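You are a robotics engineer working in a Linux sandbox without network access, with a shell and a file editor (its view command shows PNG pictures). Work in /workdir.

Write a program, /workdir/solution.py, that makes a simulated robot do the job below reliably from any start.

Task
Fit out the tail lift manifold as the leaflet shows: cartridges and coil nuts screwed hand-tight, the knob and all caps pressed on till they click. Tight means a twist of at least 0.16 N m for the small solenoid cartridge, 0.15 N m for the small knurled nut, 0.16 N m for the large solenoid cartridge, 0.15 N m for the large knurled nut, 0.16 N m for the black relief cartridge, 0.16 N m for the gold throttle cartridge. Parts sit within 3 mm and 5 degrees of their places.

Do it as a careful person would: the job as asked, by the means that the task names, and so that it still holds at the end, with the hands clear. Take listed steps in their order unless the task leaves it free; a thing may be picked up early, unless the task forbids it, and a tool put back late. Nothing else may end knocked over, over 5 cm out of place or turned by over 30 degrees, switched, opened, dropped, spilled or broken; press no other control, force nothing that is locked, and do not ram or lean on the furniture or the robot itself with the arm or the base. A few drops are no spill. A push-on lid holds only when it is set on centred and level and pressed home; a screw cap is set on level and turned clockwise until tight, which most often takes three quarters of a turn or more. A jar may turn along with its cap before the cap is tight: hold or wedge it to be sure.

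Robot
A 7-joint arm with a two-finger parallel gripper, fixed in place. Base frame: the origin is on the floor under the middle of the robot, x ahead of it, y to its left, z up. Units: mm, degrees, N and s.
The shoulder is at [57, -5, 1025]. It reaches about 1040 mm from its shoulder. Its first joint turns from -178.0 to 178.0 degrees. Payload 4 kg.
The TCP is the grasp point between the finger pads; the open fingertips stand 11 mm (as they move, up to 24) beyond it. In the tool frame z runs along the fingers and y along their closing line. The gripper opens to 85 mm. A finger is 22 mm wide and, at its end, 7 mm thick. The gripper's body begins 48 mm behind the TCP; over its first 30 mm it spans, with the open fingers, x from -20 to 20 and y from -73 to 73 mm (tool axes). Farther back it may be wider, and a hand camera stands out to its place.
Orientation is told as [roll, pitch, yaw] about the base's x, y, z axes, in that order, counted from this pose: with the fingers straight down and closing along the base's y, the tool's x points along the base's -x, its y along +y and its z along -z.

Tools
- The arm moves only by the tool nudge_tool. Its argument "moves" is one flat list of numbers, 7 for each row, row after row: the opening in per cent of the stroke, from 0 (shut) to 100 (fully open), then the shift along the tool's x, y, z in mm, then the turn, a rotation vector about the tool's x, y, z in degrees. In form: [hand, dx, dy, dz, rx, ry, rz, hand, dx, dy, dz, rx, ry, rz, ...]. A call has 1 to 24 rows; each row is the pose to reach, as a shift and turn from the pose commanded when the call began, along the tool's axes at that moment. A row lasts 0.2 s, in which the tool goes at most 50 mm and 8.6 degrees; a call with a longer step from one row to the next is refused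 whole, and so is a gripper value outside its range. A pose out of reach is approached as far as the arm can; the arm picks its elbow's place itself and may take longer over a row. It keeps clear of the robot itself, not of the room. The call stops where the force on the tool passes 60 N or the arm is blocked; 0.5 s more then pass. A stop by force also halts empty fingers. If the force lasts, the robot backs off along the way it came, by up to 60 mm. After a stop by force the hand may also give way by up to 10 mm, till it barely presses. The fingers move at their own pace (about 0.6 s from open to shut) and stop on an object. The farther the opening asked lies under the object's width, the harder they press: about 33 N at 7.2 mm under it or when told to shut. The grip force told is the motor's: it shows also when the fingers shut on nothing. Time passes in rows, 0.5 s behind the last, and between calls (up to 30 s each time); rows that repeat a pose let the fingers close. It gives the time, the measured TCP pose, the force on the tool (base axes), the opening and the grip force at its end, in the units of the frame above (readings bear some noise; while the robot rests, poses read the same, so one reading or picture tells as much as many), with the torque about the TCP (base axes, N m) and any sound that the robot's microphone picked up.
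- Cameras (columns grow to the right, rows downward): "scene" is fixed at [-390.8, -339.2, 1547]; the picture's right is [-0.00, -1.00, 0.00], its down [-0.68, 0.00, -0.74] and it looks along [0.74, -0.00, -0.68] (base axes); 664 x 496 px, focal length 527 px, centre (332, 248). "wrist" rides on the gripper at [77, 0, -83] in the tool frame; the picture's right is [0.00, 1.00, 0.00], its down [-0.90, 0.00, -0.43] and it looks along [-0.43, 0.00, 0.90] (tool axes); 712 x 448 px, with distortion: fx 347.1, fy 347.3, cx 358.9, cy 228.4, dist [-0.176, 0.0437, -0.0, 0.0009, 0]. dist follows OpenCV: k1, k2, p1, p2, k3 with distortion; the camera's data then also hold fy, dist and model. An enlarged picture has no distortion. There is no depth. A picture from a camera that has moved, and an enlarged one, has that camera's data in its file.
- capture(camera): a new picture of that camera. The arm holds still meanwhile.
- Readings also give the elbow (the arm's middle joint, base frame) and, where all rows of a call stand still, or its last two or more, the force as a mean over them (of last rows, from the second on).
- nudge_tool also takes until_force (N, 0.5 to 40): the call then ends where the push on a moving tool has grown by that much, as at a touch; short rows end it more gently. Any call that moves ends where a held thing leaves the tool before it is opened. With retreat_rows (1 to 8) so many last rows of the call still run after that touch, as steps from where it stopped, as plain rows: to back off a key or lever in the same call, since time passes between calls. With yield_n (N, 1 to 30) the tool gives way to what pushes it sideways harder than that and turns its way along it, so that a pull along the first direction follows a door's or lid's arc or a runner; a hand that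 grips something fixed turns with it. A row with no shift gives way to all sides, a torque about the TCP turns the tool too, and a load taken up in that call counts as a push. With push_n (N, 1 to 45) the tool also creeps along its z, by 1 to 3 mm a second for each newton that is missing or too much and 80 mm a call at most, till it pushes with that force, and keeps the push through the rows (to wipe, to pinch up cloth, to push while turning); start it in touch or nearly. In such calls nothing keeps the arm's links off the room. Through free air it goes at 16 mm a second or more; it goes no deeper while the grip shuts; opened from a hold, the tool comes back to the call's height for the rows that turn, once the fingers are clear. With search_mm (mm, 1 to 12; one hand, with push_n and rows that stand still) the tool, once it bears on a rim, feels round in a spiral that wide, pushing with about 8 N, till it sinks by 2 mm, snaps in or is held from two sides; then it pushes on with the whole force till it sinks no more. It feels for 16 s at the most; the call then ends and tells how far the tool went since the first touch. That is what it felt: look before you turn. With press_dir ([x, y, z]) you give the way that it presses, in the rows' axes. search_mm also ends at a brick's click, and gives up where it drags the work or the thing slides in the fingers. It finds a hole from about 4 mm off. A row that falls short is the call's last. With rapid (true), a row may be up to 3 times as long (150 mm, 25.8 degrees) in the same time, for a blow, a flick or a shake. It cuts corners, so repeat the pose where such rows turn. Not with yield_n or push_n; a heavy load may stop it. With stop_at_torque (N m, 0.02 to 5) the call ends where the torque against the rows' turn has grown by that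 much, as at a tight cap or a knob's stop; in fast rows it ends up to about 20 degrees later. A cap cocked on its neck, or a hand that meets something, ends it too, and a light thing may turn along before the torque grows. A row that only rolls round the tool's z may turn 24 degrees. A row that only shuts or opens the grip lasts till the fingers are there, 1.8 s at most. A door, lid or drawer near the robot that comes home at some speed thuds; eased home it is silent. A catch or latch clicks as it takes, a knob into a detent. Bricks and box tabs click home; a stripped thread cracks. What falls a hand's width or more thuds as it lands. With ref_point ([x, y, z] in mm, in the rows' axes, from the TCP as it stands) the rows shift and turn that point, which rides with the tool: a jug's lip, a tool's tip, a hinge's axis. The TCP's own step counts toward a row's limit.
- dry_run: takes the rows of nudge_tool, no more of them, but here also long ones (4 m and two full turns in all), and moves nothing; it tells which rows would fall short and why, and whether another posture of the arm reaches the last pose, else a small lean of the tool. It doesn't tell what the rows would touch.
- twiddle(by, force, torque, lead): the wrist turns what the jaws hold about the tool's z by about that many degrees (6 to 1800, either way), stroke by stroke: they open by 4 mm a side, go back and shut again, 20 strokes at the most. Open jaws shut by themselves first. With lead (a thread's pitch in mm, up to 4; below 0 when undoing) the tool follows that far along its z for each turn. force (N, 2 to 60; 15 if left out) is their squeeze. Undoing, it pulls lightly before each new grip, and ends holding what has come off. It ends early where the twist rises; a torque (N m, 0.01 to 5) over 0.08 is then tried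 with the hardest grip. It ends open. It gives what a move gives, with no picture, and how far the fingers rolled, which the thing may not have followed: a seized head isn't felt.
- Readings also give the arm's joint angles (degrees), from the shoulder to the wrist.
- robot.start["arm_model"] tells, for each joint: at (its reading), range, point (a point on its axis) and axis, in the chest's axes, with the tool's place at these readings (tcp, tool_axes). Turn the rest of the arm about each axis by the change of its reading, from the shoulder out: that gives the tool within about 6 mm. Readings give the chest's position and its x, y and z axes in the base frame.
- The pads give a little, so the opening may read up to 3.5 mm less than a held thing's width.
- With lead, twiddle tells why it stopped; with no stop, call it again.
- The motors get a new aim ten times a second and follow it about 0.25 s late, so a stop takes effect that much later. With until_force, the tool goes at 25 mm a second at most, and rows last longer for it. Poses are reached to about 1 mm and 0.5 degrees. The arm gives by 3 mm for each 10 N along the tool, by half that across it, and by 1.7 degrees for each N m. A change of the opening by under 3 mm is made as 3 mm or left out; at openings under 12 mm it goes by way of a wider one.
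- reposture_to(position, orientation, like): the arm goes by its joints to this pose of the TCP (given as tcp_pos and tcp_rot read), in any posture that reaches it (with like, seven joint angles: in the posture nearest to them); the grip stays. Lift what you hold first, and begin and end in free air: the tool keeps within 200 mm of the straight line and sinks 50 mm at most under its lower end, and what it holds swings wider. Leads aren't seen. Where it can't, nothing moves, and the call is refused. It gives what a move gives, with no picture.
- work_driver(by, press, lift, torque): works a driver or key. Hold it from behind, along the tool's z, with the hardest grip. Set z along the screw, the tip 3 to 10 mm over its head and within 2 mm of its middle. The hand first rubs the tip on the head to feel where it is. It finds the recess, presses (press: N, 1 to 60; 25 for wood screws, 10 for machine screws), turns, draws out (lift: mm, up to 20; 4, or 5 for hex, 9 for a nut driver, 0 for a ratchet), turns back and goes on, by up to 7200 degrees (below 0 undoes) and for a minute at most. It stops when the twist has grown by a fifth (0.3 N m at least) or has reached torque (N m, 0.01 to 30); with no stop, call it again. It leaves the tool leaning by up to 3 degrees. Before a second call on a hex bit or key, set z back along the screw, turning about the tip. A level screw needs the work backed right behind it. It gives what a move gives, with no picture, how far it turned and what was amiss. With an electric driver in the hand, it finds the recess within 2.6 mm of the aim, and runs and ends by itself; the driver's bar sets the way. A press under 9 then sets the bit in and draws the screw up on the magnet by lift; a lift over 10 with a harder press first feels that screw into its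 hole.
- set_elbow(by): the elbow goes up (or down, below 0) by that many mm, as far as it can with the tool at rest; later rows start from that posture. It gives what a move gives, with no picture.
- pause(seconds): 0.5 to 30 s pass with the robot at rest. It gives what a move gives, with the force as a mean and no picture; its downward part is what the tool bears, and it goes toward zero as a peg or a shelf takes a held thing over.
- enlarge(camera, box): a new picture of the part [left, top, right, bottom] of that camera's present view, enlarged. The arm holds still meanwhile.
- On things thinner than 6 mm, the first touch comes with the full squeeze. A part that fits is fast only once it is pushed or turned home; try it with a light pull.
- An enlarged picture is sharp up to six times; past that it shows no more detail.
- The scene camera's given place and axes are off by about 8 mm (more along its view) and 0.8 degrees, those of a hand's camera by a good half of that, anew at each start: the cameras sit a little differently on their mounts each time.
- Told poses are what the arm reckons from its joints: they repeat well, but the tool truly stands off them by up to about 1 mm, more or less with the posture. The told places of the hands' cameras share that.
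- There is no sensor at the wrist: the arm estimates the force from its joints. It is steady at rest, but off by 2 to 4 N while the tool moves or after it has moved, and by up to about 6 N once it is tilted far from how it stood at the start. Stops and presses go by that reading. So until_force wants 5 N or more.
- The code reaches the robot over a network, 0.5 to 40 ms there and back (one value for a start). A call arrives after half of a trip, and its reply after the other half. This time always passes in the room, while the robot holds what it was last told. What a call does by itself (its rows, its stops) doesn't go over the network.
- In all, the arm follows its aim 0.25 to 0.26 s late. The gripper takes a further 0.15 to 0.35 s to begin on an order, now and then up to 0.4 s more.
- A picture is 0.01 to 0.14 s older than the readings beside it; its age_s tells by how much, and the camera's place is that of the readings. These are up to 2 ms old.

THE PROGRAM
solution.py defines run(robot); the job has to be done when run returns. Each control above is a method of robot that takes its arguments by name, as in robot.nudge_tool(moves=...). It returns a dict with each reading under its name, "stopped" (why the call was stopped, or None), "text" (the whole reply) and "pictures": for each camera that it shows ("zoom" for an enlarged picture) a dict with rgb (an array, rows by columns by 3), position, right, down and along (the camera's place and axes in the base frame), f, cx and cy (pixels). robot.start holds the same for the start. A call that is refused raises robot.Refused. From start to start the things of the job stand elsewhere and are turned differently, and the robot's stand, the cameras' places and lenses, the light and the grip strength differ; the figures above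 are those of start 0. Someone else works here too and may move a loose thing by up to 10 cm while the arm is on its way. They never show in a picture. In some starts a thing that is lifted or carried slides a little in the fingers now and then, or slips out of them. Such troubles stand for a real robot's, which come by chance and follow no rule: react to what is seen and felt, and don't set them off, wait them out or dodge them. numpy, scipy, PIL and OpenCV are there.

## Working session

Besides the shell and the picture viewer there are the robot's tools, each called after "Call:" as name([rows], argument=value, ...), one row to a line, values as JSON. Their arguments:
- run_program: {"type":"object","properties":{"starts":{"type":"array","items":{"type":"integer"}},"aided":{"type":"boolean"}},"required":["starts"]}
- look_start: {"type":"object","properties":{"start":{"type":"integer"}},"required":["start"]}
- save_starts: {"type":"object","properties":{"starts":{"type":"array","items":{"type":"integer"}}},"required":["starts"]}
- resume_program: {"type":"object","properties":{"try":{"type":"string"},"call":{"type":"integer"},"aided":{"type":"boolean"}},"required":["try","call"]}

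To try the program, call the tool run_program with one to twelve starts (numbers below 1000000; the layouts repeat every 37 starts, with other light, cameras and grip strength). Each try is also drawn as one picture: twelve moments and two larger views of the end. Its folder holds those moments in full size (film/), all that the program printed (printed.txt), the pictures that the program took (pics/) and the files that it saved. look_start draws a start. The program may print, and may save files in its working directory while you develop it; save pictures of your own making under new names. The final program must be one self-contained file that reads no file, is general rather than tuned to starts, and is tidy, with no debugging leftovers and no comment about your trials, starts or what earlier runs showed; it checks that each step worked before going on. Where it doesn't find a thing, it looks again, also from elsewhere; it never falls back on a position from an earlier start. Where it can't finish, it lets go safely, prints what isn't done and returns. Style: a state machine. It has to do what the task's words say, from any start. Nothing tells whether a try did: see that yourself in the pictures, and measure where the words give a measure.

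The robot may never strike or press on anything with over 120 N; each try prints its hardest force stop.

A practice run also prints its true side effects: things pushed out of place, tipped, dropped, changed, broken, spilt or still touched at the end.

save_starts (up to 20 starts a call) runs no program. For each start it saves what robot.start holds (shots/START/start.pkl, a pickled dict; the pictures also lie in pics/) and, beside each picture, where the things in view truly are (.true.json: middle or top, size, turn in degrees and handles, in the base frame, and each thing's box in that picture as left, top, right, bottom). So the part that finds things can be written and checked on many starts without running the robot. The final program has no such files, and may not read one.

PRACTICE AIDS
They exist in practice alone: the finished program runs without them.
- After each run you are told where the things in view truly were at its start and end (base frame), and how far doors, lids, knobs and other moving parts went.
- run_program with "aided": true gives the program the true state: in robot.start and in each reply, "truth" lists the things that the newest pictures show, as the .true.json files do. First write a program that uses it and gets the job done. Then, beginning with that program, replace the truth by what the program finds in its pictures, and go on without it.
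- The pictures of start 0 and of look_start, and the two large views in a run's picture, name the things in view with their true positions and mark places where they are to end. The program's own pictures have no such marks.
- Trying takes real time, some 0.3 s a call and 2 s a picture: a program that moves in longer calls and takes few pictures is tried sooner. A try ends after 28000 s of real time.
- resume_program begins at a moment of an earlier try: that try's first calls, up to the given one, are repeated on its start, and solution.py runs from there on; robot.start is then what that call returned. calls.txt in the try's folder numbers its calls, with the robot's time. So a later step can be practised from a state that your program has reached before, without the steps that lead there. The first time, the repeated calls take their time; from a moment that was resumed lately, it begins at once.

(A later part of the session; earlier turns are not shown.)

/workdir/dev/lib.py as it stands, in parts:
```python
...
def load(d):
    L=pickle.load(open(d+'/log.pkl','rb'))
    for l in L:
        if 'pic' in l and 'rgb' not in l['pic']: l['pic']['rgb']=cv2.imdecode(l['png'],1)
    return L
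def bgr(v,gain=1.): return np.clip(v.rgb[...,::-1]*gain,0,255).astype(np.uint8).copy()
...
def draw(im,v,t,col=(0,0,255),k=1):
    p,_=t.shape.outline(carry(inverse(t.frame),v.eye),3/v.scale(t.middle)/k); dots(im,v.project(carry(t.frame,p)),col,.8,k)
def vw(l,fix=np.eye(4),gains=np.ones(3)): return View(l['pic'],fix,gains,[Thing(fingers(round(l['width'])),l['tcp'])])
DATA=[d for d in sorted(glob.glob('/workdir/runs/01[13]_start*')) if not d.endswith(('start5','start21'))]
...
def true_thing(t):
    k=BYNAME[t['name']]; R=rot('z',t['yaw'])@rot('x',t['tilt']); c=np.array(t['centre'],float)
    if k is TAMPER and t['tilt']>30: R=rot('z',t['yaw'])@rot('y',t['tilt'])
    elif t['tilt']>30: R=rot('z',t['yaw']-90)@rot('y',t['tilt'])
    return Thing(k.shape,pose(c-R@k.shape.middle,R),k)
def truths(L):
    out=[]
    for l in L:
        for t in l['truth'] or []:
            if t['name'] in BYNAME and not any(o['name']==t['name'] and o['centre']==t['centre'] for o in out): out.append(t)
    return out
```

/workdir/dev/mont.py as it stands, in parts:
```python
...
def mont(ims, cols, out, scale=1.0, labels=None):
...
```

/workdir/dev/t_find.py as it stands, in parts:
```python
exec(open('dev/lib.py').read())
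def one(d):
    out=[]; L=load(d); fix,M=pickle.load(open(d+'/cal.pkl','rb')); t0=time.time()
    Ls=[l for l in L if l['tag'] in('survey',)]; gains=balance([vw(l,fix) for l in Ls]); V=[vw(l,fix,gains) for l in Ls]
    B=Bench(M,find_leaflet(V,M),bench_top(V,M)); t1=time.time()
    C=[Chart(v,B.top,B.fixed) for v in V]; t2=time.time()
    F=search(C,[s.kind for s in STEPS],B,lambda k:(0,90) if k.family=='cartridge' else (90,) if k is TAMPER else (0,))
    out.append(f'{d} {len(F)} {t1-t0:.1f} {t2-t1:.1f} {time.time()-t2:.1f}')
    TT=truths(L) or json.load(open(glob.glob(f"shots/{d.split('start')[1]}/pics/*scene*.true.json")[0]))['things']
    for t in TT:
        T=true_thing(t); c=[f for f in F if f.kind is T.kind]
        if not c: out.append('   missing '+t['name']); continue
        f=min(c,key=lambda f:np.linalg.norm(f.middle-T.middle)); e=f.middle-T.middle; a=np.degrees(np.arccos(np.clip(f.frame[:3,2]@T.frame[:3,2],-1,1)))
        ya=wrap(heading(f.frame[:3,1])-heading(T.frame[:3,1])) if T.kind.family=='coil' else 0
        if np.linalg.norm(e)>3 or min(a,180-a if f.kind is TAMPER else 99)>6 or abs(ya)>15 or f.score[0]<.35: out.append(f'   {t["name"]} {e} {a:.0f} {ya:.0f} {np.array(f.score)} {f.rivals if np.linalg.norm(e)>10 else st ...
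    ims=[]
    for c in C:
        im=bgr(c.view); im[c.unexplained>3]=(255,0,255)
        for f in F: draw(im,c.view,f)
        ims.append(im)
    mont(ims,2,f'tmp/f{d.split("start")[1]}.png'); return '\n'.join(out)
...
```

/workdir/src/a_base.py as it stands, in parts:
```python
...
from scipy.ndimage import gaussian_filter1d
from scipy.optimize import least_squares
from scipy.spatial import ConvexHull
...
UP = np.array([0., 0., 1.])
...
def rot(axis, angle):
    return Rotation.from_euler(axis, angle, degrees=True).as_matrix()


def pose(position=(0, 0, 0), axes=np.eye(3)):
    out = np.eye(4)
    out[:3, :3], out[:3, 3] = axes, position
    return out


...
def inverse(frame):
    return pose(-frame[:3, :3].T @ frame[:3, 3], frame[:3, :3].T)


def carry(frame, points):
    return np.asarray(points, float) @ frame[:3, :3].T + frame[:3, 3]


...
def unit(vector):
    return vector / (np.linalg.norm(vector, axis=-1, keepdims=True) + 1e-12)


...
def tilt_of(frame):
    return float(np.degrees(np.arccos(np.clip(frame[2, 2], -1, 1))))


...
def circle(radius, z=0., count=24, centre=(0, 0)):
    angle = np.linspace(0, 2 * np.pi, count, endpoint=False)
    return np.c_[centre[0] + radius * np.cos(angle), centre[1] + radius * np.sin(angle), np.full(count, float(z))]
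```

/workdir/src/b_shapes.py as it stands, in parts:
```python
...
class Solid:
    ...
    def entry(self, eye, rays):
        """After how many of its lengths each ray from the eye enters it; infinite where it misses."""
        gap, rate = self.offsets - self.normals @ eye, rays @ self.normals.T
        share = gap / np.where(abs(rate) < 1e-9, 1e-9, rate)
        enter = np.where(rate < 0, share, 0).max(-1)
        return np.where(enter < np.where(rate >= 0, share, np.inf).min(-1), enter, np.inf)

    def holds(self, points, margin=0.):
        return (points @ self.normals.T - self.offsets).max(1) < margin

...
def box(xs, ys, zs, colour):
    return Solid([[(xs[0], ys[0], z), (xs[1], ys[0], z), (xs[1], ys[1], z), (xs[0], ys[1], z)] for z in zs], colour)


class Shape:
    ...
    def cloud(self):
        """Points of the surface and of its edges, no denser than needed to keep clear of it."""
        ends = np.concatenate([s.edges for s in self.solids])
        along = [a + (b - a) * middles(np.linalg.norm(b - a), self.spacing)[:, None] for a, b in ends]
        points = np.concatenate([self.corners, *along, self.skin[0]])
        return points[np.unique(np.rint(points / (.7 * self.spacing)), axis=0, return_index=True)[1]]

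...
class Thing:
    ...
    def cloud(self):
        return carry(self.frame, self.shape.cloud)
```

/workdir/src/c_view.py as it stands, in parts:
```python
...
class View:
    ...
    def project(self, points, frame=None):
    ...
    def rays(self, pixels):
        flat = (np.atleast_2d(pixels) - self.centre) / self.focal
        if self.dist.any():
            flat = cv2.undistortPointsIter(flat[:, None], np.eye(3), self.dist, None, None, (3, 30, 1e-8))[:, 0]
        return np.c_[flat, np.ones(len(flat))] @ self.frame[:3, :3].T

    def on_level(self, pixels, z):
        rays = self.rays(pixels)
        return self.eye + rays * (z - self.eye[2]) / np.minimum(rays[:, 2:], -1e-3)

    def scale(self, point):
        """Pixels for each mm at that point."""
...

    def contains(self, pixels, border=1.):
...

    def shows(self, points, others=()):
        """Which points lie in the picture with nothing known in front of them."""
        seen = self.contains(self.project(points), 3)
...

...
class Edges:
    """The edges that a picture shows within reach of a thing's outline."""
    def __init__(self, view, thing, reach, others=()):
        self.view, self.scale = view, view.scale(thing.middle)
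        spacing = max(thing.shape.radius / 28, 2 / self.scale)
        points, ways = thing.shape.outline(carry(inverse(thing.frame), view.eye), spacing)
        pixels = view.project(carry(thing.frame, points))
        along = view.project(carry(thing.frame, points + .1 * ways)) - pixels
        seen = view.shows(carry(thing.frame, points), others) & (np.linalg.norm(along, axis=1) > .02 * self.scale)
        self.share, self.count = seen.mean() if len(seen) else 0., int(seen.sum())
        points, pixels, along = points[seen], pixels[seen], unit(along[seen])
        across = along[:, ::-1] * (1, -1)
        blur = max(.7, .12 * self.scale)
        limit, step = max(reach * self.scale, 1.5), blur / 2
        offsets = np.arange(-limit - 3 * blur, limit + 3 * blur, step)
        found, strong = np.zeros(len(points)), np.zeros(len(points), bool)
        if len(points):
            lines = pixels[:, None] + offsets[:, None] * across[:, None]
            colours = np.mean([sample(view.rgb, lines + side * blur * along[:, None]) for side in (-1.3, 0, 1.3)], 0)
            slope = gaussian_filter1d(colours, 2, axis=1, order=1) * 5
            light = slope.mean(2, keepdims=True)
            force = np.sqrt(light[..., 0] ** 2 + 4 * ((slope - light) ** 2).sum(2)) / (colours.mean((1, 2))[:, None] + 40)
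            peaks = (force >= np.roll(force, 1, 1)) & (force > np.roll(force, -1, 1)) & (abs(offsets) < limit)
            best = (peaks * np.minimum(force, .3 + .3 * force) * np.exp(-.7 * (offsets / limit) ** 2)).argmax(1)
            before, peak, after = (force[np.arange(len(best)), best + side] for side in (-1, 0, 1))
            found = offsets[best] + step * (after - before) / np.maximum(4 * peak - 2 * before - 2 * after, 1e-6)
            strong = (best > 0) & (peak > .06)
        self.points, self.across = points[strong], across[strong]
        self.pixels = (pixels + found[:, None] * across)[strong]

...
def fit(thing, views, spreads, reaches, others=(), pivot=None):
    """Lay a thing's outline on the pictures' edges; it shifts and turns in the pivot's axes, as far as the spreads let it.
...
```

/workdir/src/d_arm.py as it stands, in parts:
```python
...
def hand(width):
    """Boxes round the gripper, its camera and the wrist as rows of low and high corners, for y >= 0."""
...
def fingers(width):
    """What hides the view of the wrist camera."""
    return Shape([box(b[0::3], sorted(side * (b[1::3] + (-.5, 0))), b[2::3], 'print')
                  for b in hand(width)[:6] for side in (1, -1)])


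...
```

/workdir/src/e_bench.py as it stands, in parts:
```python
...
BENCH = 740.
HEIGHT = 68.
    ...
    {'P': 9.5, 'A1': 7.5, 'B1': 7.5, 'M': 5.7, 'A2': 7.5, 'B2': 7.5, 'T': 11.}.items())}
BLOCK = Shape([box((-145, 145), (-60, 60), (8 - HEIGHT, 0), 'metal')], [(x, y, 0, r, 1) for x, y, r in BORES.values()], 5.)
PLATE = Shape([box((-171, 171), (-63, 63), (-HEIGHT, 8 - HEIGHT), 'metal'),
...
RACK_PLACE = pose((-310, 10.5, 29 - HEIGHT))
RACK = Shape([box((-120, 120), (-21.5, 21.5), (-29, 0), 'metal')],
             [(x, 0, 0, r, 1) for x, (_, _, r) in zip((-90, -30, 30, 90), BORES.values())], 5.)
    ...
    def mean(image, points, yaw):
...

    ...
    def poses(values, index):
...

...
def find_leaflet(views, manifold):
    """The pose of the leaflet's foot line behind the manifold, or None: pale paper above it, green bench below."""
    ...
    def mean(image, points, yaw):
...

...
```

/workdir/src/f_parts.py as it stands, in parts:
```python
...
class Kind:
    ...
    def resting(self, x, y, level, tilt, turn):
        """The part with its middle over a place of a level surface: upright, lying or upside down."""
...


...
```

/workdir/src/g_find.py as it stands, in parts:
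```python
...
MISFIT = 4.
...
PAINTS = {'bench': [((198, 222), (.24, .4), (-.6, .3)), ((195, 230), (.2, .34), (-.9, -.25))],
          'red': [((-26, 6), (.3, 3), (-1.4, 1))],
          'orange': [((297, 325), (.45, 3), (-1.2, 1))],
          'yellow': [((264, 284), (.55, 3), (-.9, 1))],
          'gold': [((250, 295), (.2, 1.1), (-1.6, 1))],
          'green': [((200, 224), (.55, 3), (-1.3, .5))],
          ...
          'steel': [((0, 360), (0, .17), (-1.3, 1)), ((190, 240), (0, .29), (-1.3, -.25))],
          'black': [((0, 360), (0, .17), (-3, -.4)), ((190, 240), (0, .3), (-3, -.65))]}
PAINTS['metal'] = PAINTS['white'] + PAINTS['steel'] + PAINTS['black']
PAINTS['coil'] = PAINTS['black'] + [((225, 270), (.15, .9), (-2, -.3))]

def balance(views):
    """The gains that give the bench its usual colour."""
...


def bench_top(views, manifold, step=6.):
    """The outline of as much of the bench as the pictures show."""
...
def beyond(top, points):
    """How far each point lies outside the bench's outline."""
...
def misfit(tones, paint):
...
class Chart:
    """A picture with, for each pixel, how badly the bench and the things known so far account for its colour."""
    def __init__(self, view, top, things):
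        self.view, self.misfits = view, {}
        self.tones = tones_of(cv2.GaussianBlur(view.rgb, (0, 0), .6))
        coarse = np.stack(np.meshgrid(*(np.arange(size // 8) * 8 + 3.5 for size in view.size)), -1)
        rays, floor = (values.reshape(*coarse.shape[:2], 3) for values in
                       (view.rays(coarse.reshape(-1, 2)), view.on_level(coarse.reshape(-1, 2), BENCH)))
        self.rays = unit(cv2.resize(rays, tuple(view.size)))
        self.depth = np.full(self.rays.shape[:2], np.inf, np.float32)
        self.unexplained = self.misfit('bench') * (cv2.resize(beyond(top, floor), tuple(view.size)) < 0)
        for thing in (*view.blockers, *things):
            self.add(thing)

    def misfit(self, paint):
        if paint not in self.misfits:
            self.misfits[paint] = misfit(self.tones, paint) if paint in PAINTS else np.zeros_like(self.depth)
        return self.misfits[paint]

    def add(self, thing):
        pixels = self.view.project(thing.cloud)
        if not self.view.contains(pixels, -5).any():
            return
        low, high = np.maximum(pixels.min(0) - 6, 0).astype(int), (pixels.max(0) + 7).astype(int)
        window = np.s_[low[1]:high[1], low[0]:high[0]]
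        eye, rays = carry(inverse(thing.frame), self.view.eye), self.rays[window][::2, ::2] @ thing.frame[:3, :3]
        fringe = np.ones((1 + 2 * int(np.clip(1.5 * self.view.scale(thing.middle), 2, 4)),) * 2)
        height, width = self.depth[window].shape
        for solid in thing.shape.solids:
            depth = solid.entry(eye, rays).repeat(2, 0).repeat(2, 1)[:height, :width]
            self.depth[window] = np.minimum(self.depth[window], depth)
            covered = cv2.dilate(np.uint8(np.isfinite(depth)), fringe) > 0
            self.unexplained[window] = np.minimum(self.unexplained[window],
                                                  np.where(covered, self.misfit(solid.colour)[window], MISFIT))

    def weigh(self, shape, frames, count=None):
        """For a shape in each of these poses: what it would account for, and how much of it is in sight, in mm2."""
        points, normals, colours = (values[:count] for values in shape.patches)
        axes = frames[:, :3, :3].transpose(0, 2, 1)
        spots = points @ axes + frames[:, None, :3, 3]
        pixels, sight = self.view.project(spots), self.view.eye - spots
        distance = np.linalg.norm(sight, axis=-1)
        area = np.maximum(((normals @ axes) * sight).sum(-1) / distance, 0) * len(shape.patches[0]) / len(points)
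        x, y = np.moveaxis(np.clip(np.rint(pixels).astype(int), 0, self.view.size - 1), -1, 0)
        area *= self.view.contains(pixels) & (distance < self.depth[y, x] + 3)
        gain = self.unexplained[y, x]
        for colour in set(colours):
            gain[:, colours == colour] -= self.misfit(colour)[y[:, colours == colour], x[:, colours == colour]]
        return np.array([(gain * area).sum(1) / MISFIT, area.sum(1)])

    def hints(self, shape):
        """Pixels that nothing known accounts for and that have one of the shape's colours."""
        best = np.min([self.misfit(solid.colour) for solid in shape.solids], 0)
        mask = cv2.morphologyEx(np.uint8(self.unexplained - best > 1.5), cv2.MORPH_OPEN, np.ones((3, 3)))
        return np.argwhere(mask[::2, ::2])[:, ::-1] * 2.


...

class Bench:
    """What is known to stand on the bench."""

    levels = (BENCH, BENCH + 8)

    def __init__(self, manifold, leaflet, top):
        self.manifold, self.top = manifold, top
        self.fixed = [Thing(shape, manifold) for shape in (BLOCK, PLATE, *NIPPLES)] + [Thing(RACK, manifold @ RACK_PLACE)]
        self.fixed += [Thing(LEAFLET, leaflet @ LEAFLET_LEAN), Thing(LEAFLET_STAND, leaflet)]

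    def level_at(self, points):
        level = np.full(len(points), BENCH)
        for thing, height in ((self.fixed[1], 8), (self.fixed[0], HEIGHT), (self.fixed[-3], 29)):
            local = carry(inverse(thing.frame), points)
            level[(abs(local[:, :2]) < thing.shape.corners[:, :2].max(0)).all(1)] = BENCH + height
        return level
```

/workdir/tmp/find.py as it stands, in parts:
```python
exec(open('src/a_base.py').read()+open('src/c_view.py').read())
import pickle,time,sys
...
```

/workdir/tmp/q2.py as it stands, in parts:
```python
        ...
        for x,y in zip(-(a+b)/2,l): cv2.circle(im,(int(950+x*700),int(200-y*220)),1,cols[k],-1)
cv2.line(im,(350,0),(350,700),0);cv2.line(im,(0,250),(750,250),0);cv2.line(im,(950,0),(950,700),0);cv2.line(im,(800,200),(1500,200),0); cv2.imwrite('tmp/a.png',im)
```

View /workdir/tmp/f33.png

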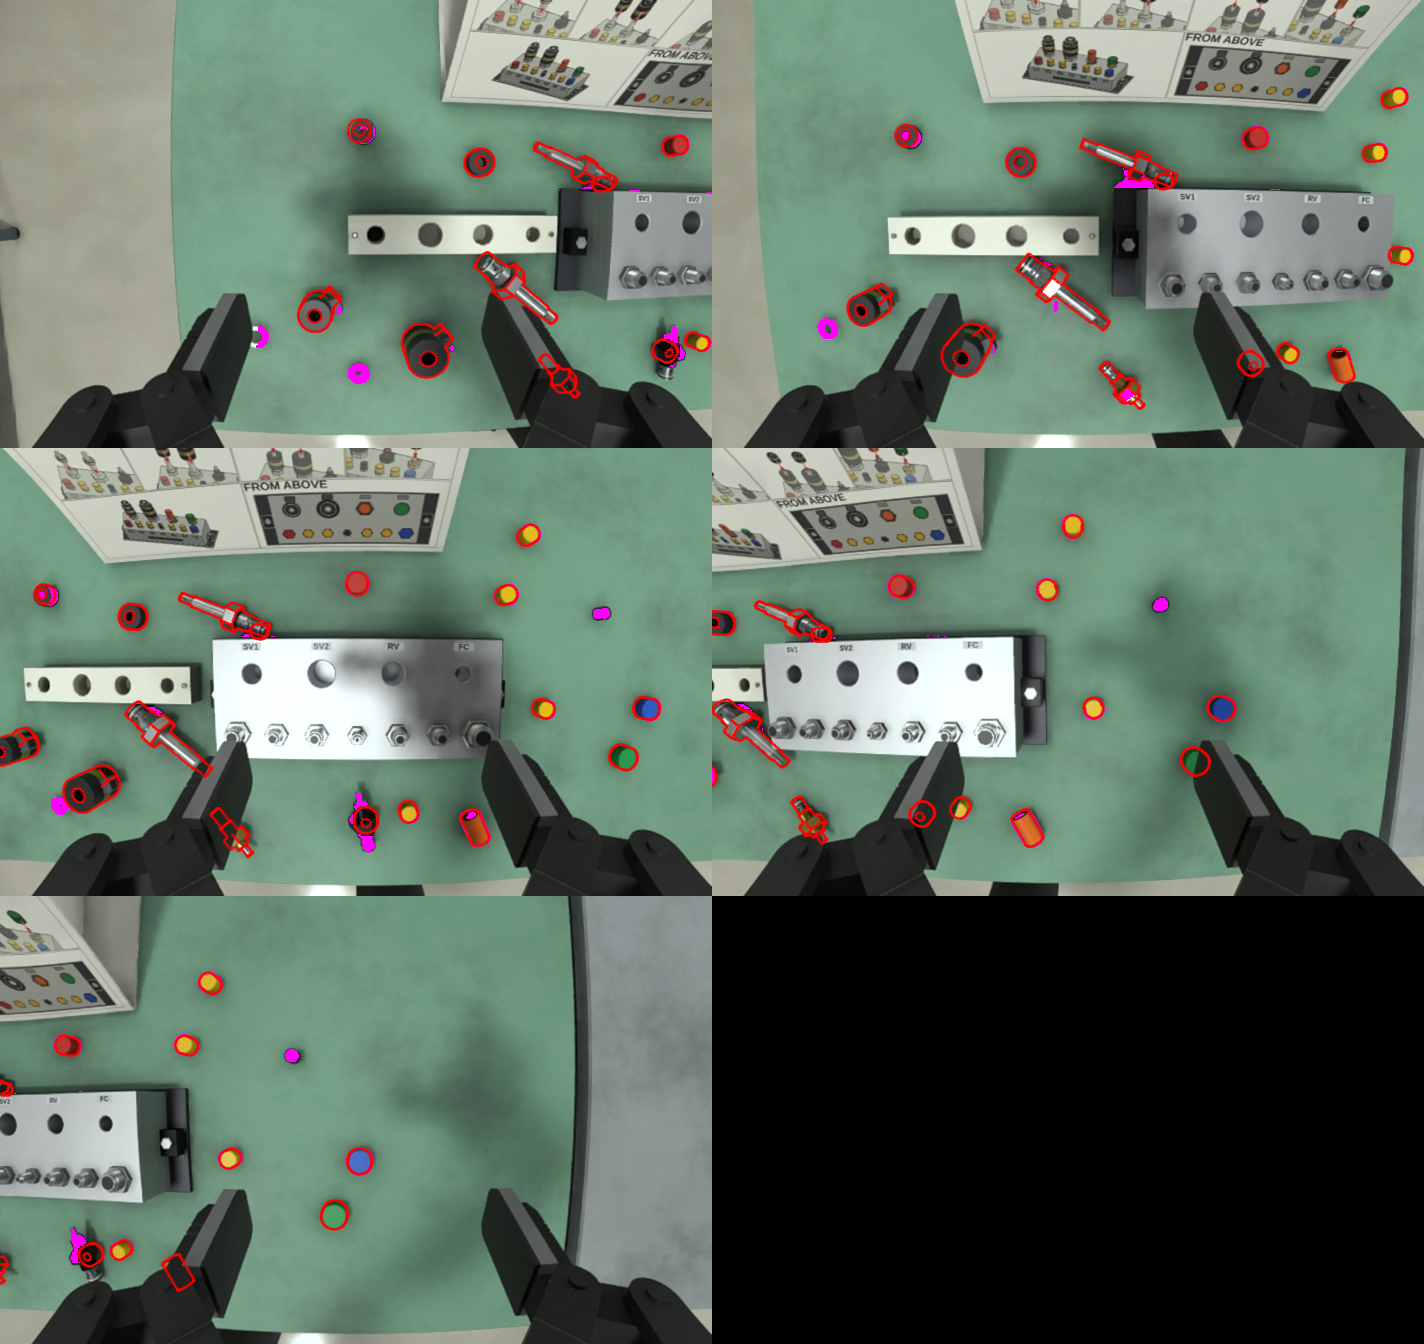

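```bash
cd /workdir && python - <<'E'
s=open('src/g_find.py').read()
a=s.index("    def hints(self, shape):"); b=s.index('class Bench')
s=s[:a]+'''    def stain(self):
        """The largest patch that is not accounted for and not yet looked into: its size in mm2 and its pixels."""
        mask = cv2.morphologyEx(np.uint8((self.unexplained > 2.5) & ~self.tried), cv2.MORPH_OPEN, np.ones((3, 3)))
        count, labels, stats, centres = cv2.connectedComponentsWithStats(mask)
        if count < 2:
            return 0., None
        sizes = [area / self.view.scale(spot) ** 2 for area, spot in zip(stats[1:, 4], self.view.on_level(centres[1:], BENCH + 15))]
        return max(sizes), np.argwhere(labels == 1 + np.argmax(sizes))[:, ::-1]


def weigh(charts, shape, frames, count=None):
    return sum(chart.weigh(shape, np.array(frames), count) for chart in charts)


def nudged(frame, middle, shifts, turns):
    """The pose shifted on its level and turned about the upright through a point, in all these ways."""
    frames = np.array([pose(middle, rot('z', turn)) @ pose(-middle) @ frame for turn in turns]).repeat(len(shifts), 0)
    frames[:, :2, 3] += np.tile(np.array(shifts)[:, :2], (len(turns), 1))
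    return frames


def likeliest(charts, view, pixels, kind, tilt, bench):
    """The part of that kind, resting in that way behind these pixels of a view, that accounts for the most."""
    turns = range(0, 360, 15) if tilt == 90 else range(0, 360, 30) if kind.family == 'coil' else (0,)
    frames, step = [], 5. if len(turns) > 1 else 3.
    for level in bench.levels:
        frame = kind.resting(0, 0, level, tilt, 0).frame
        spots = view.on_level(pixels[::len(pixels) // 400 + 1], carry(frame, (0, 0, kind.length / 2))[2])
        spots = np.unique(np.rint(spots / step), axis=0) * step
        spots = spots[(bench.level_at(spots) == level) & (beyond(bench.top, spots) < 10)]
        frames.extend(nudged(frame, np.zeros(3), spots, turns))
    if kind.family == 'cartridge' and tilt == 0:
        frames.extend(bench.manifold @ RACK_PLACE @ pose((x, y, -23)) for x, y, *_ in RACK.holes)
    if not frames:
        return None
    frames = np.array(frames)[np.argsort(-weigh(charts, kind.shape, frames, 40)[0])[:100]]
    frame = frames[weigh(charts, kind.shape, frames)[0].argmax()]
    for step in (3, 2, 1):
        frames = nudged(frame, carry(frame, (0, 0, kind.length / 2)), step * np.array(list(product((0, -1, 1), repeat=2))),
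                        (0, -3 * step, 3 * step)[:len(turns)])
        frame = frames[weigh(charts, kind.shape, frames)[0].argmax()]
    return Thing(kind.shape, frame, kind)


def settle(thing, views, others, reaches=(3, 1.5, 1)):
    """Fit a resting part by its edges; a lying cartridge may lean on something."""
    lying = 45 < tilt_of(thing.frame) < 135
    across = unit(np.cross(UP, thing.frame[:3, 2])) if lying else np.array([0., 1., 0.])
    pivot = pose(carry(thing.frame, (0, 0, thing.kind.length / 2)), np.c_[np.cross(across, UP), across, UP])
    leans = lying and thing.kind.family == 'cartridge'
    turns = lying or thing.kind.family in ('coil', 'cartridge')
    return fit(thing, views, (3, 3, .3 + leans, 0, 2 * leans, 8 * turns), reaches, others, pivot)


def readings(charts, chart, size, pixels, kinds, bench, tilts):
    """What a patch of a picture may be: for each kind that fits it, a merit and the part."""
    middle = chart.view.on_level(pixels.mean(0), BENCH + 15)
    charts = [other for other in charts if other.view.contains(other.view.project(middle), -30)[0]]
    guesses = []
    for kind in kinds:
        colours = np.min([chart.misfit(solid.colour)[pixels[:, 1], pixels[:, 0]] for solid in kind.shape.solids], 0)
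        if (colours < 2).mean() * size > .1 * kind.area:
            guesses += [likeliest(charts, chart.view, pixels, kind, tilt, bench) for tilt in tilts(kind)]
    guesses = [(weigh(charts, thing.shape, [thing.frame])[0, 0], thing) for thing in guesses if thing]
    found = {}
    for gain, thing in guesses:
        if gain > .5 * max(gain for gain, _ in guesses):
            thing, share = settle(thing, [other.view for other in charts], bench.fixed)
            gain, area = weigh(charts, thing.shape, [thing.frame])[:, 0]
            if gain > .22 * area + .1 * thing.kind.area and gain * share > found.get(thing.kind, (0,))[0]:
                found[thing.kind] = (gain * share, thing)
                thing.score = (gain / area, area / thing.kind.area, share)
    return found


def search(charts, wanted, bench, tilts):
    """Parts of the wanted kinds where the pictures show something that is not accounted for."""
    objects = []
    for _ in range(3 * len(wanted) + 6):
        (size, pixels), chart = max(((chart.stain(), chart) for chart in charts), key=lambda item: item[0][0])
        if size < .3 * min(kind.area for kind in wanted):
            break
        found = readings(charts, chart, size, pixels, dict.fromkeys(wanted), bench, tilts)
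        if found:
            objects.append(found)
            for other in charts:
                other.add(max(found.values(), key=lambda item: item[0])[1])
        else:
            chart.tried[pixels[:, 1], pixels[:, 0]] = True
    merits = np.array([[found.get(kind, (0,))[0] for kind in wanted] for found in objects]).reshape(-1, len(wanted))
    for found in objects:
        for m, t in found.values(): t.rivals = [(k.name, round(v[0])) for k, v in found.items()]
    return [objects[row][wanted[column]][1] for row, column in zip(*linear_sum_assignment(merits, maximize=True))
            if merits[row, column]]


'''+s[b:]
s=s.replace("        self.depth = np.full(","        self.tried = np.zeros(self.rays.shape[:2], bool)\n        self.depth = np.full(")
open('src/g_find.py','w').write(s)
s=open('src/a_base.py').read()
s=s.replace("import least_squares","import least_squares, linear_sum_assignment")
open('src/a_base.py','w').write(s)
E
export OMP_NUM_THREADS=1 OPENBLAS_NUM_THREADS=1; python dev/t_find.py
```

```text
/workdir/runs/011_start0 19 0.8 1.5 22.0
   small valve coil [ 3.59  1.21 -0.5 ] 0 -42 [0.67 1.79 0.76] 
   large solenoid cartridge [-0.69 -1.2   0.46] 6 0 [0.72 3.89 0.71] 
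/workdir/runs/011_start1 19 0.8 1.4 23.6
   small solenoid cartridge [-6.08 -2.37  1.69] 1 0 [0.64 4.34 0.41] 
   black relief cartridge [ 4.42 -2.03  0.65] 158 0 [0.68 1.96 0.44] 
/workdir/runs/011_start2 19 0.8 1.1 19.8
   small solenoid cartridge [-15.83 -19.08   1.2 ] 176 0 [0.49 2.95 0.49] [('small solenoid cartridge', 1235), ('large solenoid cartridge', 642)]
   large solenoid cartridge [-0.96 10.32 -0.02] 1 0 [0.63 1.95 0.47] [('gold throttle cartridge', 1346), ('small solenoid cartridge', 1190), ('large solenoid cartridge', 1494)]
/workdir/runs/013_start10 18 0.8 1.2 15.8
   small valve coil [5.44 1.19 0.  ] 0 108 [0.75 0.95 0.58] 
   large valve coil [ 4.09 -0.97 -0.04] 0 -138 [0.42 0.68 0.46] 
   missing small knurled nut
/workdir/runs/013_start13 19 0.5 0.9 21.1
   small valve coil [4.66 3.67 0.12] 0 -169 [0.71 3.27 0.33] 
   large valve coil [-1.99  1.21 -0.37] 0 24 [0.83 1.56 0.81] 
   black relief cartridge [ 137.25 -298.42  -32.94] 80 0 [0.84 1.72 0.05] [('black relief cartridge', 133), ('small solenoid cartridge', 263), ('large solenoid cartridge', 327)]
/workdir/runs/013_start17 19 0.5 0.9 16.1
   large valve coil [-0.2   2.6  -0.12] 0 -25 [0.67 1.19 0.89] 
/workdir/runs/013_start26 19 0.5 0.8 17.0
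   small valve coil [ 1.69  0.8  -0.02] 0 170 [0.72 2.79 0.41] 
   large valve coil [ 4.2  -0.05  0.07] 0 -115 [0.75 1.64 0.33] 
/workdir/runs/013_start29 19 0.5 0.8 16.5
   small solenoid cartridge [  7.94 -25.44   0.33] 172 0 [0.5  2.23 0.45] [('small solenoid cartridge', 861), ('large solenoid cartridge', 437)]
   black port cap [0.29 0.44 0.2 ] 0 0 [0.29 1.67 1.  ] 
/workdir/runs/013_start3 19 0.6 1.1 24.9
   small valve coil [ 4.98 -0.    0.03] 0 176 [0.71 2.   0.26] 
/workdir/runs/013_start33 19 0.7 0.8 16.5
   small valve coil [ 5.35  7.88 -0.36] 0 173 [0.7  2.52 0.76] 
   large valve coil [ 2.42 -1.62 -0.42] 0 32 [0.83 2.25 0.71] 
/workdir/runs/013_start8 19 0.4 0.8 13.5
   small valve coil [ 6.56 -7.06 -0.45] 0 -128 [0.64 2.84 0.69] 
   large valve coil [ 3.71 -1.46 -0.08] 0 2 [0.46 1.65 0.46] 
   black relief cartridge [-1.11 -0.77 -0.24] 170 0 [0.66 3.92 0.44] 
```

```bash
cd /workdir && cat > tmp/q3.py <<'E'
exec(open('dev/lib.py').read())
ims=[]
def crop(v,T,c=None,k=3,r=48):
    p=v.project(T.middle).astype(int); im=cv2.resize(bgr(v,1.3),None,fx=k,fy=k,interpolation=cv2.INTER_CUBIC); im2=im.copy(); draw(im2,v,T,k=k)
    im3=cv2.resize(np.uint8(c.unexplained*60),None,fx=k,fy=k)[...,None].repeat(3,2)
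    f=lambda im:cv2.getRectSubPix(im,(2*r*k,2*r*k),(float(p[0]*k),float(p[1]*k)))
    return [f(im),f(im2),f(im3)]
for s,names in ((2,['small solenoid cartridge','large solenoid cartridge']),(8,['black relief cartridge','small valve coil']),(29,['small solenoid cartridge']),(13,['black relief cartridge']),(10,['small knurled nut','large valve coil']),(33,['small valve coil']),(26,['large valve coil'])):
    d=[d for d in DATA if d.endswith(f'start{s}')][0]; L=load(d); fix,M=pickle.load(open(d+'/cal.pkl','rb'))
    Ls=[l for l in L if l['tag'] in('survey',)]; gains=balance([vw(l,fix) for l in Ls]); V=[vw(l,fix,gains) for l in Ls]; B=Bench(M,find_leaflet(V,M),bench_top(V,M))
    TT=truths(L) or json.load(open(glob.glob(f"shots/{s}/pics/*scene*.true.json")[0]))['things']
    for n in names:
        T=true_thing([t for t in TT if t['name']==n][0]); v=max(V,key=lambda v:v.shows(T.cloud,B.fixed).mean()*v.scale(T.middle)-np.linalg.norm(v.project(T.middle)-v.centre)/2000)
        ims+=crop(v,T,Chart(v,B.top,B.fixed))
mont(ims,6,'tmp/a.png')
E
python tmp/q3.py
```

```text
(no output)
```

View /workdir/tmp/a.png

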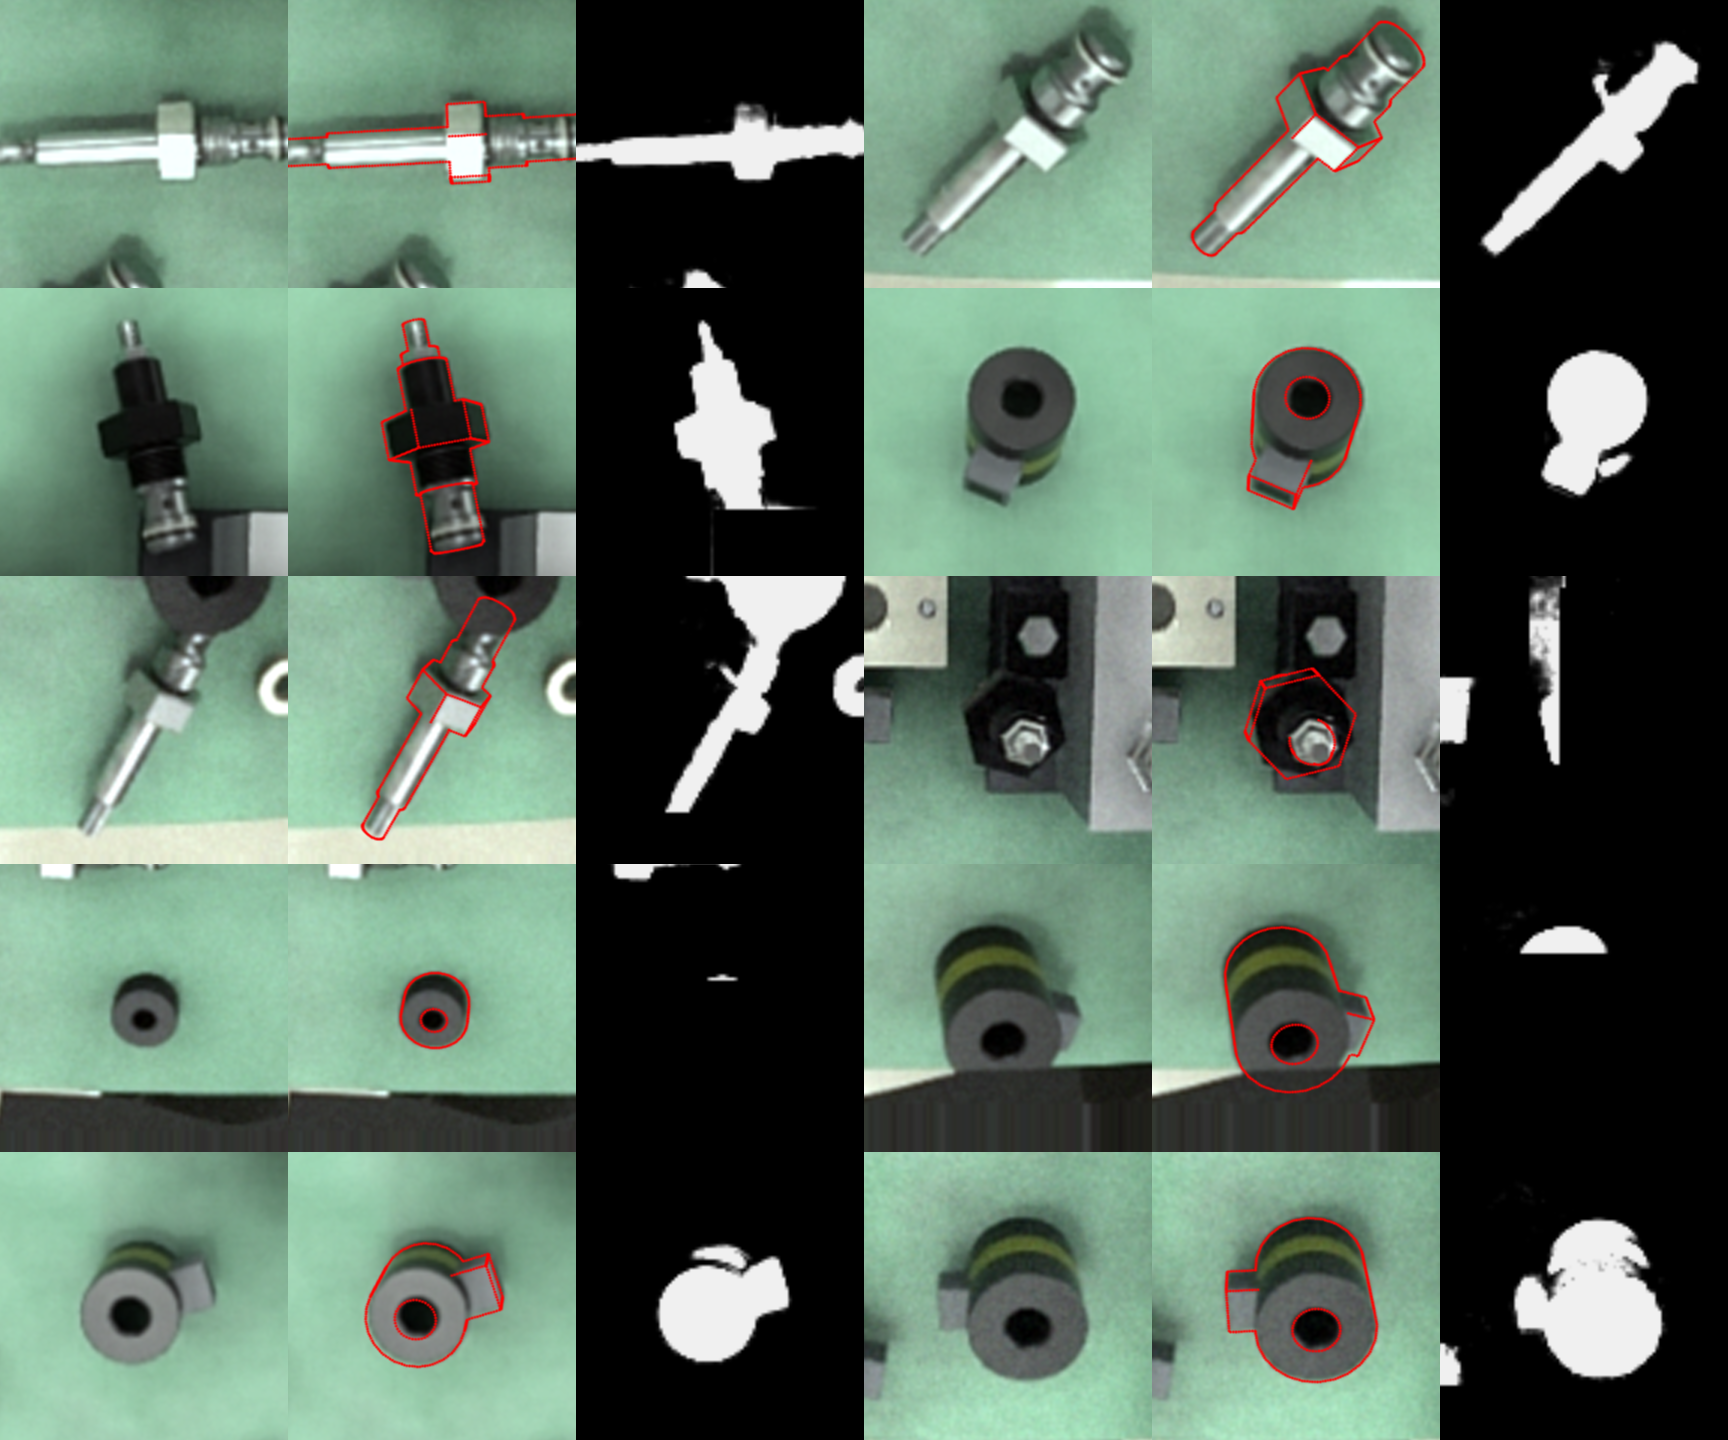

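```bash
cd /workdir && python - <<'E'
s=open('src/g_find.py').read()
s=s.replace("'black': [((0, 360), (0, .17), (-3, -.4)),","'black': [((0, 360), (0, .17), (-3, -.3)),")
s=s.replace("PAINTS['black'] + [((225, 270), (.15, .9), (-2, -.3))]","PAINTS['black'] + [((0, 360), (0, .15), (-1, -.1)), ((225, 270), (.15, .9), (-2, -.3))]")
s=s.replace("""            self.misfits[paint] = misfit(self.tones, paint) if paint in PAINTS else np.zeros_like(self.depth)
""","""            self.misfits[paint] = misfit(self.tones, paint) if paint in PAINTS else np.zeros_like(self.depth)
            if paint == 'steel':
                self.misfits[paint] = np.minimum(self.misfits[paint], self.misfit('bench') + 1.5)
""")
s=s.replace('''def readings(''','''def resolve(thing, views, others):
    """Settle what colours leave open: which way a part lies and how far along, or where a coil's plug points."""
    kind, middle = thing.kind, pose((0, 0, thing.kind.length / 2))
    thing, share = settle(thing, views, others, (5, 3, 1.5))
    if kind.family == 'coil':
        frames = [thing.frame @ pose(axes=rot('z', turn)) for turn in range(15, 360, 15)]
    elif kind.family == 'cartridge' and tilt_of(thing.frame) > 45:
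        centre = pose(carry(thing.frame, middle[:3, 3]))
        frames = [centre @ pose(axes=rot('z', turn)) @ inverse(centre) @ thing.frame @ pose((0, 0, shift))
                  for turn in (0, 180) for shift in range(-24, 25, 3)]
    else:
        return thing, share
    views = sorted(views, key=lambda view: -view.shows(thing.cloud[::5], others).sum() * view.scale(thing.middle))[:3]
    frames.sort(key=lambda frame: -sum(Edges(view, Thing(kind.shape, frame), 2).strength for view in views))
    return max((settle(Thing(kind.shape, frame, kind), views, others) for frame in (thing.frame, *frames[:3])),
               key=lambda result: result[1])


def readings(''')
s=s.replace("thing, share = settle(thing, [other.view for other in charts], bench.fixed)","thing, share = resolve(thing, [other.view for other in charts], bench.fixed)")
s=s.replace("if gain > .5 * max(","if gain > .6 * max(")
open('src/g_find.py','w').write(s)
s=open('src/c_view.py').read()
s=s.replace("found, strong = np.zeros(len(points)), np.zeros(len(points), bool)","found, strong, self.strength = np.zeros(len(points)), np.zeros(len(points), bool), 0.")
s=s.replace("            strong = (best > 0) & (peak > .06)\n","            strong = (best > 0) & (peak > .06)\n            self.strength = np.minimum(peak, .3)[strong].sum() / max(len(peak), 20)\n")
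open('src/c_view.py','w').write(s)
s=open('src/e_bench.py').read()
s=s.replace("(8 - HEIGHT, 0), 'metal')","(8 - HEIGHT, 0), 'steel')")
open('src/e_bench.py','w').write(s)
s=open('src/d_arm.py').read()
s=s.replace("for b in hand(width)[:6] for side in (1, -1)])","for b in hand(width)[:5] for side in (1, -1)] + [box((-17, 17), (-60, 60), (-90, -50), 'print')])")
open('src/d_arm.py','w').write(s)
E
export OMP_NUM_THREADS=1 OPENBLAS_NUM_THREADS=1; python dev/t_find.py
```

```text
/workdir/runs/011_start0 19 0.5 1.0 20.9
   large valve coil [-5.89  2.02 -0.28] 0 73 [0.73 3.23 0.91] 
   large solenoid cartridge [-0.51 -1.32  0.38] 6 0 [0.73 3.89 0.69] 
/workdir/runs/011_start1 19 0.4 0.9 27.1
   black relief cartridge [ 1.32 -2.68  0.86] 7 0 [0.73 1.82 0.55] 
/workdir/runs/011_start2 19 0.6 0.9 29.7
/workdir/runs/013_start10 19 0.5 0.9 29.1
   small valve coil [-0.51  0.79 -0.05] 0 -157 [0.37 1.51 0.47] 
/workdir/runs/013_start13 19 0.4 0.8 60.1
   small valve coil [6.51 1.96 0.15] 0 171 [0.73 3.3  0.34] 
   black relief cartridge [ 134.96 -303.39  -35.86] 79 0 [0.79 1.24 0.1 ] [('black relief cartridge', 184), ('small solenoid cartridge', 263), ('large solenoid cartridge', 354), ('large valve coil', 176)]
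/workdir/runs/013_start17 19 0.6 1.0 32.4
   large valve coil [-0.21  2.56 -0.16] 0 -24 [0.68 1.19 0.9 ] 
/workdir/runs/013_start26 19 0.5 0.9 34.8
   small valve coil [-0.66  0.22 -0.01] 0 -95 [0.74 2.77 0.35] 
   large valve coil [ 0.13 -6.76  0.03] 0 84 [0.78 1.53 0.9 ] 
/workdir/runs/013_start29 19 0.4 0.9 35.9
   small solenoid cartridge [ 2.45 -1.14  0.62] 7 0 [0.46 2.19 0.49] 
   black port cap [0.29 0.44 0.2 ] 0 0 [0.29 1.67 1.  ] 
/workdir/runs/013_start3 19 0.5 1.0 56.0
   black relief cartridge [ 2.07 -0.1  -2.18] 1 0 [0.76 3.33 0.67] 
/workdir/runs/013_start33 19 0.6 0.8 44.3
/workdir/runs/013_start8 19 0.4 0.8 25.6
   black relief cartridge [-0.52 -0.69  0.2 ] 169 0 [0.65 3.96 0.5 ] 
```

```bash
cd /workdir && python - <<'E'
s=open('src/g_find.py').read()
a=s.index("    def add(self, thing):"); b=s.index('    def weigh(self')
s=s[:a]+'''    def cast(self, thing):
        """The window of the picture that a thing lies in, and there the depth of each of its solids."""
        pixels = self.view.project(thing.cloud)
        pixels = pixels[self.view.contains(pixels, -40)]
        if not self.view.contains(pixels).any():
            return np.s_[:0, :0], []
        low, high = np.maximum(pixels.min(0) - 6, 0).astype(int), (pixels.max(0) + 7).astype(int)
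        window, step = np.s_[low[1]:high[1], low[0]:high[0]], 1 + int(np.prod(high - low) ** .5 / 70)
        rays = cv2.blur(self.rays[window], (step, step), anchor=(0, 0))[::step, ::step] @ np.float32(thing.frame[:3, :3])
        eye, (height, width) = carry(inverse(thing.frame), self.view.eye), self.depth[window].shape
        return window, [cv2.resize(solid.entry(eye, rays), None, fx=step, fy=step, interpolation=cv2.INTER_NEAREST)[:height, :width]
                        for solid in thing.shape.solids]

    def add(self, thing):
        window, depths = self.cast(thing)
        fringe = np.ones((1 + 2 * int(np.clip(1.5 * self.view.scale(thing.middle), 2, 4)),) * 2)
        for solid, depth in zip(thing.shape.solids, depths):
            self.depth[window] = np.minimum(self.depth[window], depth)
            covered = cv2.dilate(np.uint8(np.isfinite(depth)), fringe) > 0
            self.unexplained[window] = np.minimum(self.unexplained[window],
                                                  np.where(covered, self.misfit(solid.colour)[window], MISFIT))

    def account(self, thing):
        """What a thing accounts for, and how much of it is in sight, in mm2."""
        window, depths = self.cast(thing)
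        if not depths:
            return np.zeros(2)
        seen = np.min(depths, 0) < self.depth[window] + 3
        wrong = np.choose(np.argmin(depths, 0), [self.misfit(solid.colour)[window] for solid in thing.shape.solids])
        return np.array([(self.unexplained[window] - wrong)[seen].sum() / MISFIT, seen.sum()]) / self.view.scale(thing.middle) ** 2

'''+s[b:]
s=s.replace('''        """For a shape in each of these poses: what it would account for, and how much of it is in sight, in mm2."""''','''        """Roughly what a shape would account for in each of these poses."""''')
s=s.replace("return np.array([(gain * area).sum(1) / MISFIT, area.sum(1)])","return (gain * area).sum(1) / MISFIT")
s=s.replace("frames, 40)[0])","frames, 40))").replace("frames)[0].argmax()","frames).argmax()")
s=s.replace('''def nudged(''','''def account(charts, thing):
    return sum(chart.account(thing) for chart in charts)


def nudged(''')
a=s.index("def resolve("); b=s.index('def search(')
s=s[:a]+'''def resolve(thing, charts, others):
    """Settle what a rough search leaves open: which way a part lies and how far along, or where a coil's plug points.

    Gives the part and the share of its outline that the pictures bear out."""
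    kind, views = thing.kind, [chart.view for chart in charts]
    thing, share = settle(thing, views, others, (5, 3, 1.5))
    if kind.family == 'coil':
        choices = [[thing.frame @ pose(axes=rot('z', turn)) for turn in range(0, 360, 15)]]
    elif kind.family == 'cartridge' and tilt_of(thing.frame) > 45:
        middle = carry(thing.frame, (0, 0, kind.length / 2))
        choices = [[frame @ pose((0, 0, shift)) for shift in range(-24, 25, 4)]
                   for frame in nudged(thing.frame, middle, [(0, 0)], (0, 180))]
    else:
        return thing, share
    found = [(thing, share)]
    for frames in choices:
        ranked = sorted((Thing(kind.shape, frame, kind) for frame in frames), key=lambda other: -account(charts, other)[0])
        found += [settle(other, views, others) for other in ranked[:2]]
    return max(found, key=lambda result: account(charts, result[0])[0] * result[1] ** (.2 if kind.family == 'coil' else 1))


def readings(charts, chart, size, pixels, kinds, bench, tilts):
    """What a patch of a picture may be: for each kind that fits it, a merit and the part."""
    around = chart.view.on_level(pixels.mean(0), BENCH + 15) + circle(20, 0, 12)
    charts = sorted(charts, key=lambda other: -other.view.shows(around, bench.fixed[:1]).sum() * other.view.scale(around[0])
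                    - 1000 * (other is chart))[:3]
    guesses = []
    for kind in kinds:
        colours = np.min([chart.misfit(solid.colour)[pixels[:, 1], pixels[:, 0]] for solid in kind.shape.solids], 0)
        if (colours < 2).mean() * size > .1 * kind.area:
            guesses += [likeliest(charts, chart.view, pixels, kind, tilt, bench) for tilt in tilts(kind)]
    guesses = [(account(charts, thing)[0], thing) for thing in guesses if thing]
    found = {}
    for gain, thing in guesses:
        if gain > max(.6 * max(gain for gain, _ in guesses), .2 * thing.kind.area):
            thing, share = resolve(thing, charts, bench.fixed)
            gain, area = account(charts, thing)
            if gain > .22 * area + .1 * thing.kind.area and share > .25 and gain * share > found.get(thing.kind, (0,))[0]:
                found[thing.kind] = (gain * share, thing)
                thing.score = (gain / area, area / thing.kind.area, share)
    return found


'''+s[b:]
open('src/g_find.py','w').write(s)
s=open('src/c_view.py').read()
s=s.replace("found, strong, self.strength = np.zeros(len(points)), np.zeros(len(points), bool), 0.","found, strong = np.zeros(len(points)), np.zeros(len(points), bool)")
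s=s.replace("            self.strength = np.minimum(peak, .3)[strong].sum() / max(len(peak), 20)\n","")
open('src/c_view.py','w').write(s)
s=open('src/b_shapes.py').read()
a=s.index("        gap, rate = self.offsets"); b=s.index("    def holds(")
s=s[:a]+'''        gap = np.float32(self.offsets - self.normals @ eye)
        if gap.min() >= 0:
            return np.zeros(rays.shape[:-1], np.float32)
        planes, flat = np.float32(self.normals) / np.where(abs(gap) < 1e-4, 1e-4, gap)[:, None], np.float32(rays.reshape(-1, 3).T)
        enter, leave = (planes[gap <= -1e-4] @ flat).min(0, initial=1e3), (planes[gap > -1e-4] @ flat).max(0, initial=1e-9)
        return np.where(enter > leave, 1 / np.maximum(enter, 1e-9), np.inf).reshape(rays.shape[:-1])

'''+s[b:]
open('src/b_shapes.py','w').write(s)
E
export OMP_NUM_THREADS=1 OPENBLAS_NUM_THREADS=1; python dev/t_find.py
```

```text
/workdir/runs/011_start0 19 0.7 0.9 19.1
   large solenoid cartridge [-0.5  -1.32  0.37] 6 0 [0.71 2.71 0.69] 
/workdir/runs/011_start1 19 0.7 0.9 20.4
   black relief cartridge [ 1.54 -2.53  0.85] 6 0 [0.71 1.72 0.54] 
/workdir/runs/011_start2 19 0.6 0.7 19.2
/workdir/runs/013_start10 19 0.5 0.7 18.5
/workdir/runs/013_start13 18 0.6 0.7 24.5
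   small valve coil [ 0.34 -0.85 -0.16] 0 -159 [0.82 2.27 0.37] 
   missing black relief cartridge
/workdir/runs/013_start17 19 0.6 0.6 19.8
/workdir/runs/013_start26 19 0.5 0.6 21.6
   small valve coil [-1.23  3.52  0.06] 0 -131 [0.79 2.71 0.35] 
/workdir/runs/013_start29 19 0.4 0.5 18.0
   black port cap [0.28 0.44 0.2 ] 0 0 [0.31 1.41 1.  ] 
/workdir/runs/013_start3 19 0.7 0.7 27.6
/workdir/runs/013_start33 19 0.6 0.6 24.8
/workdir/runs/013_start8 19 0.7 0.7 21.9
   black relief cartridge [-0.43 -0.79  0.39] 171 0 [0.65 2.46 0.5 ] 
```

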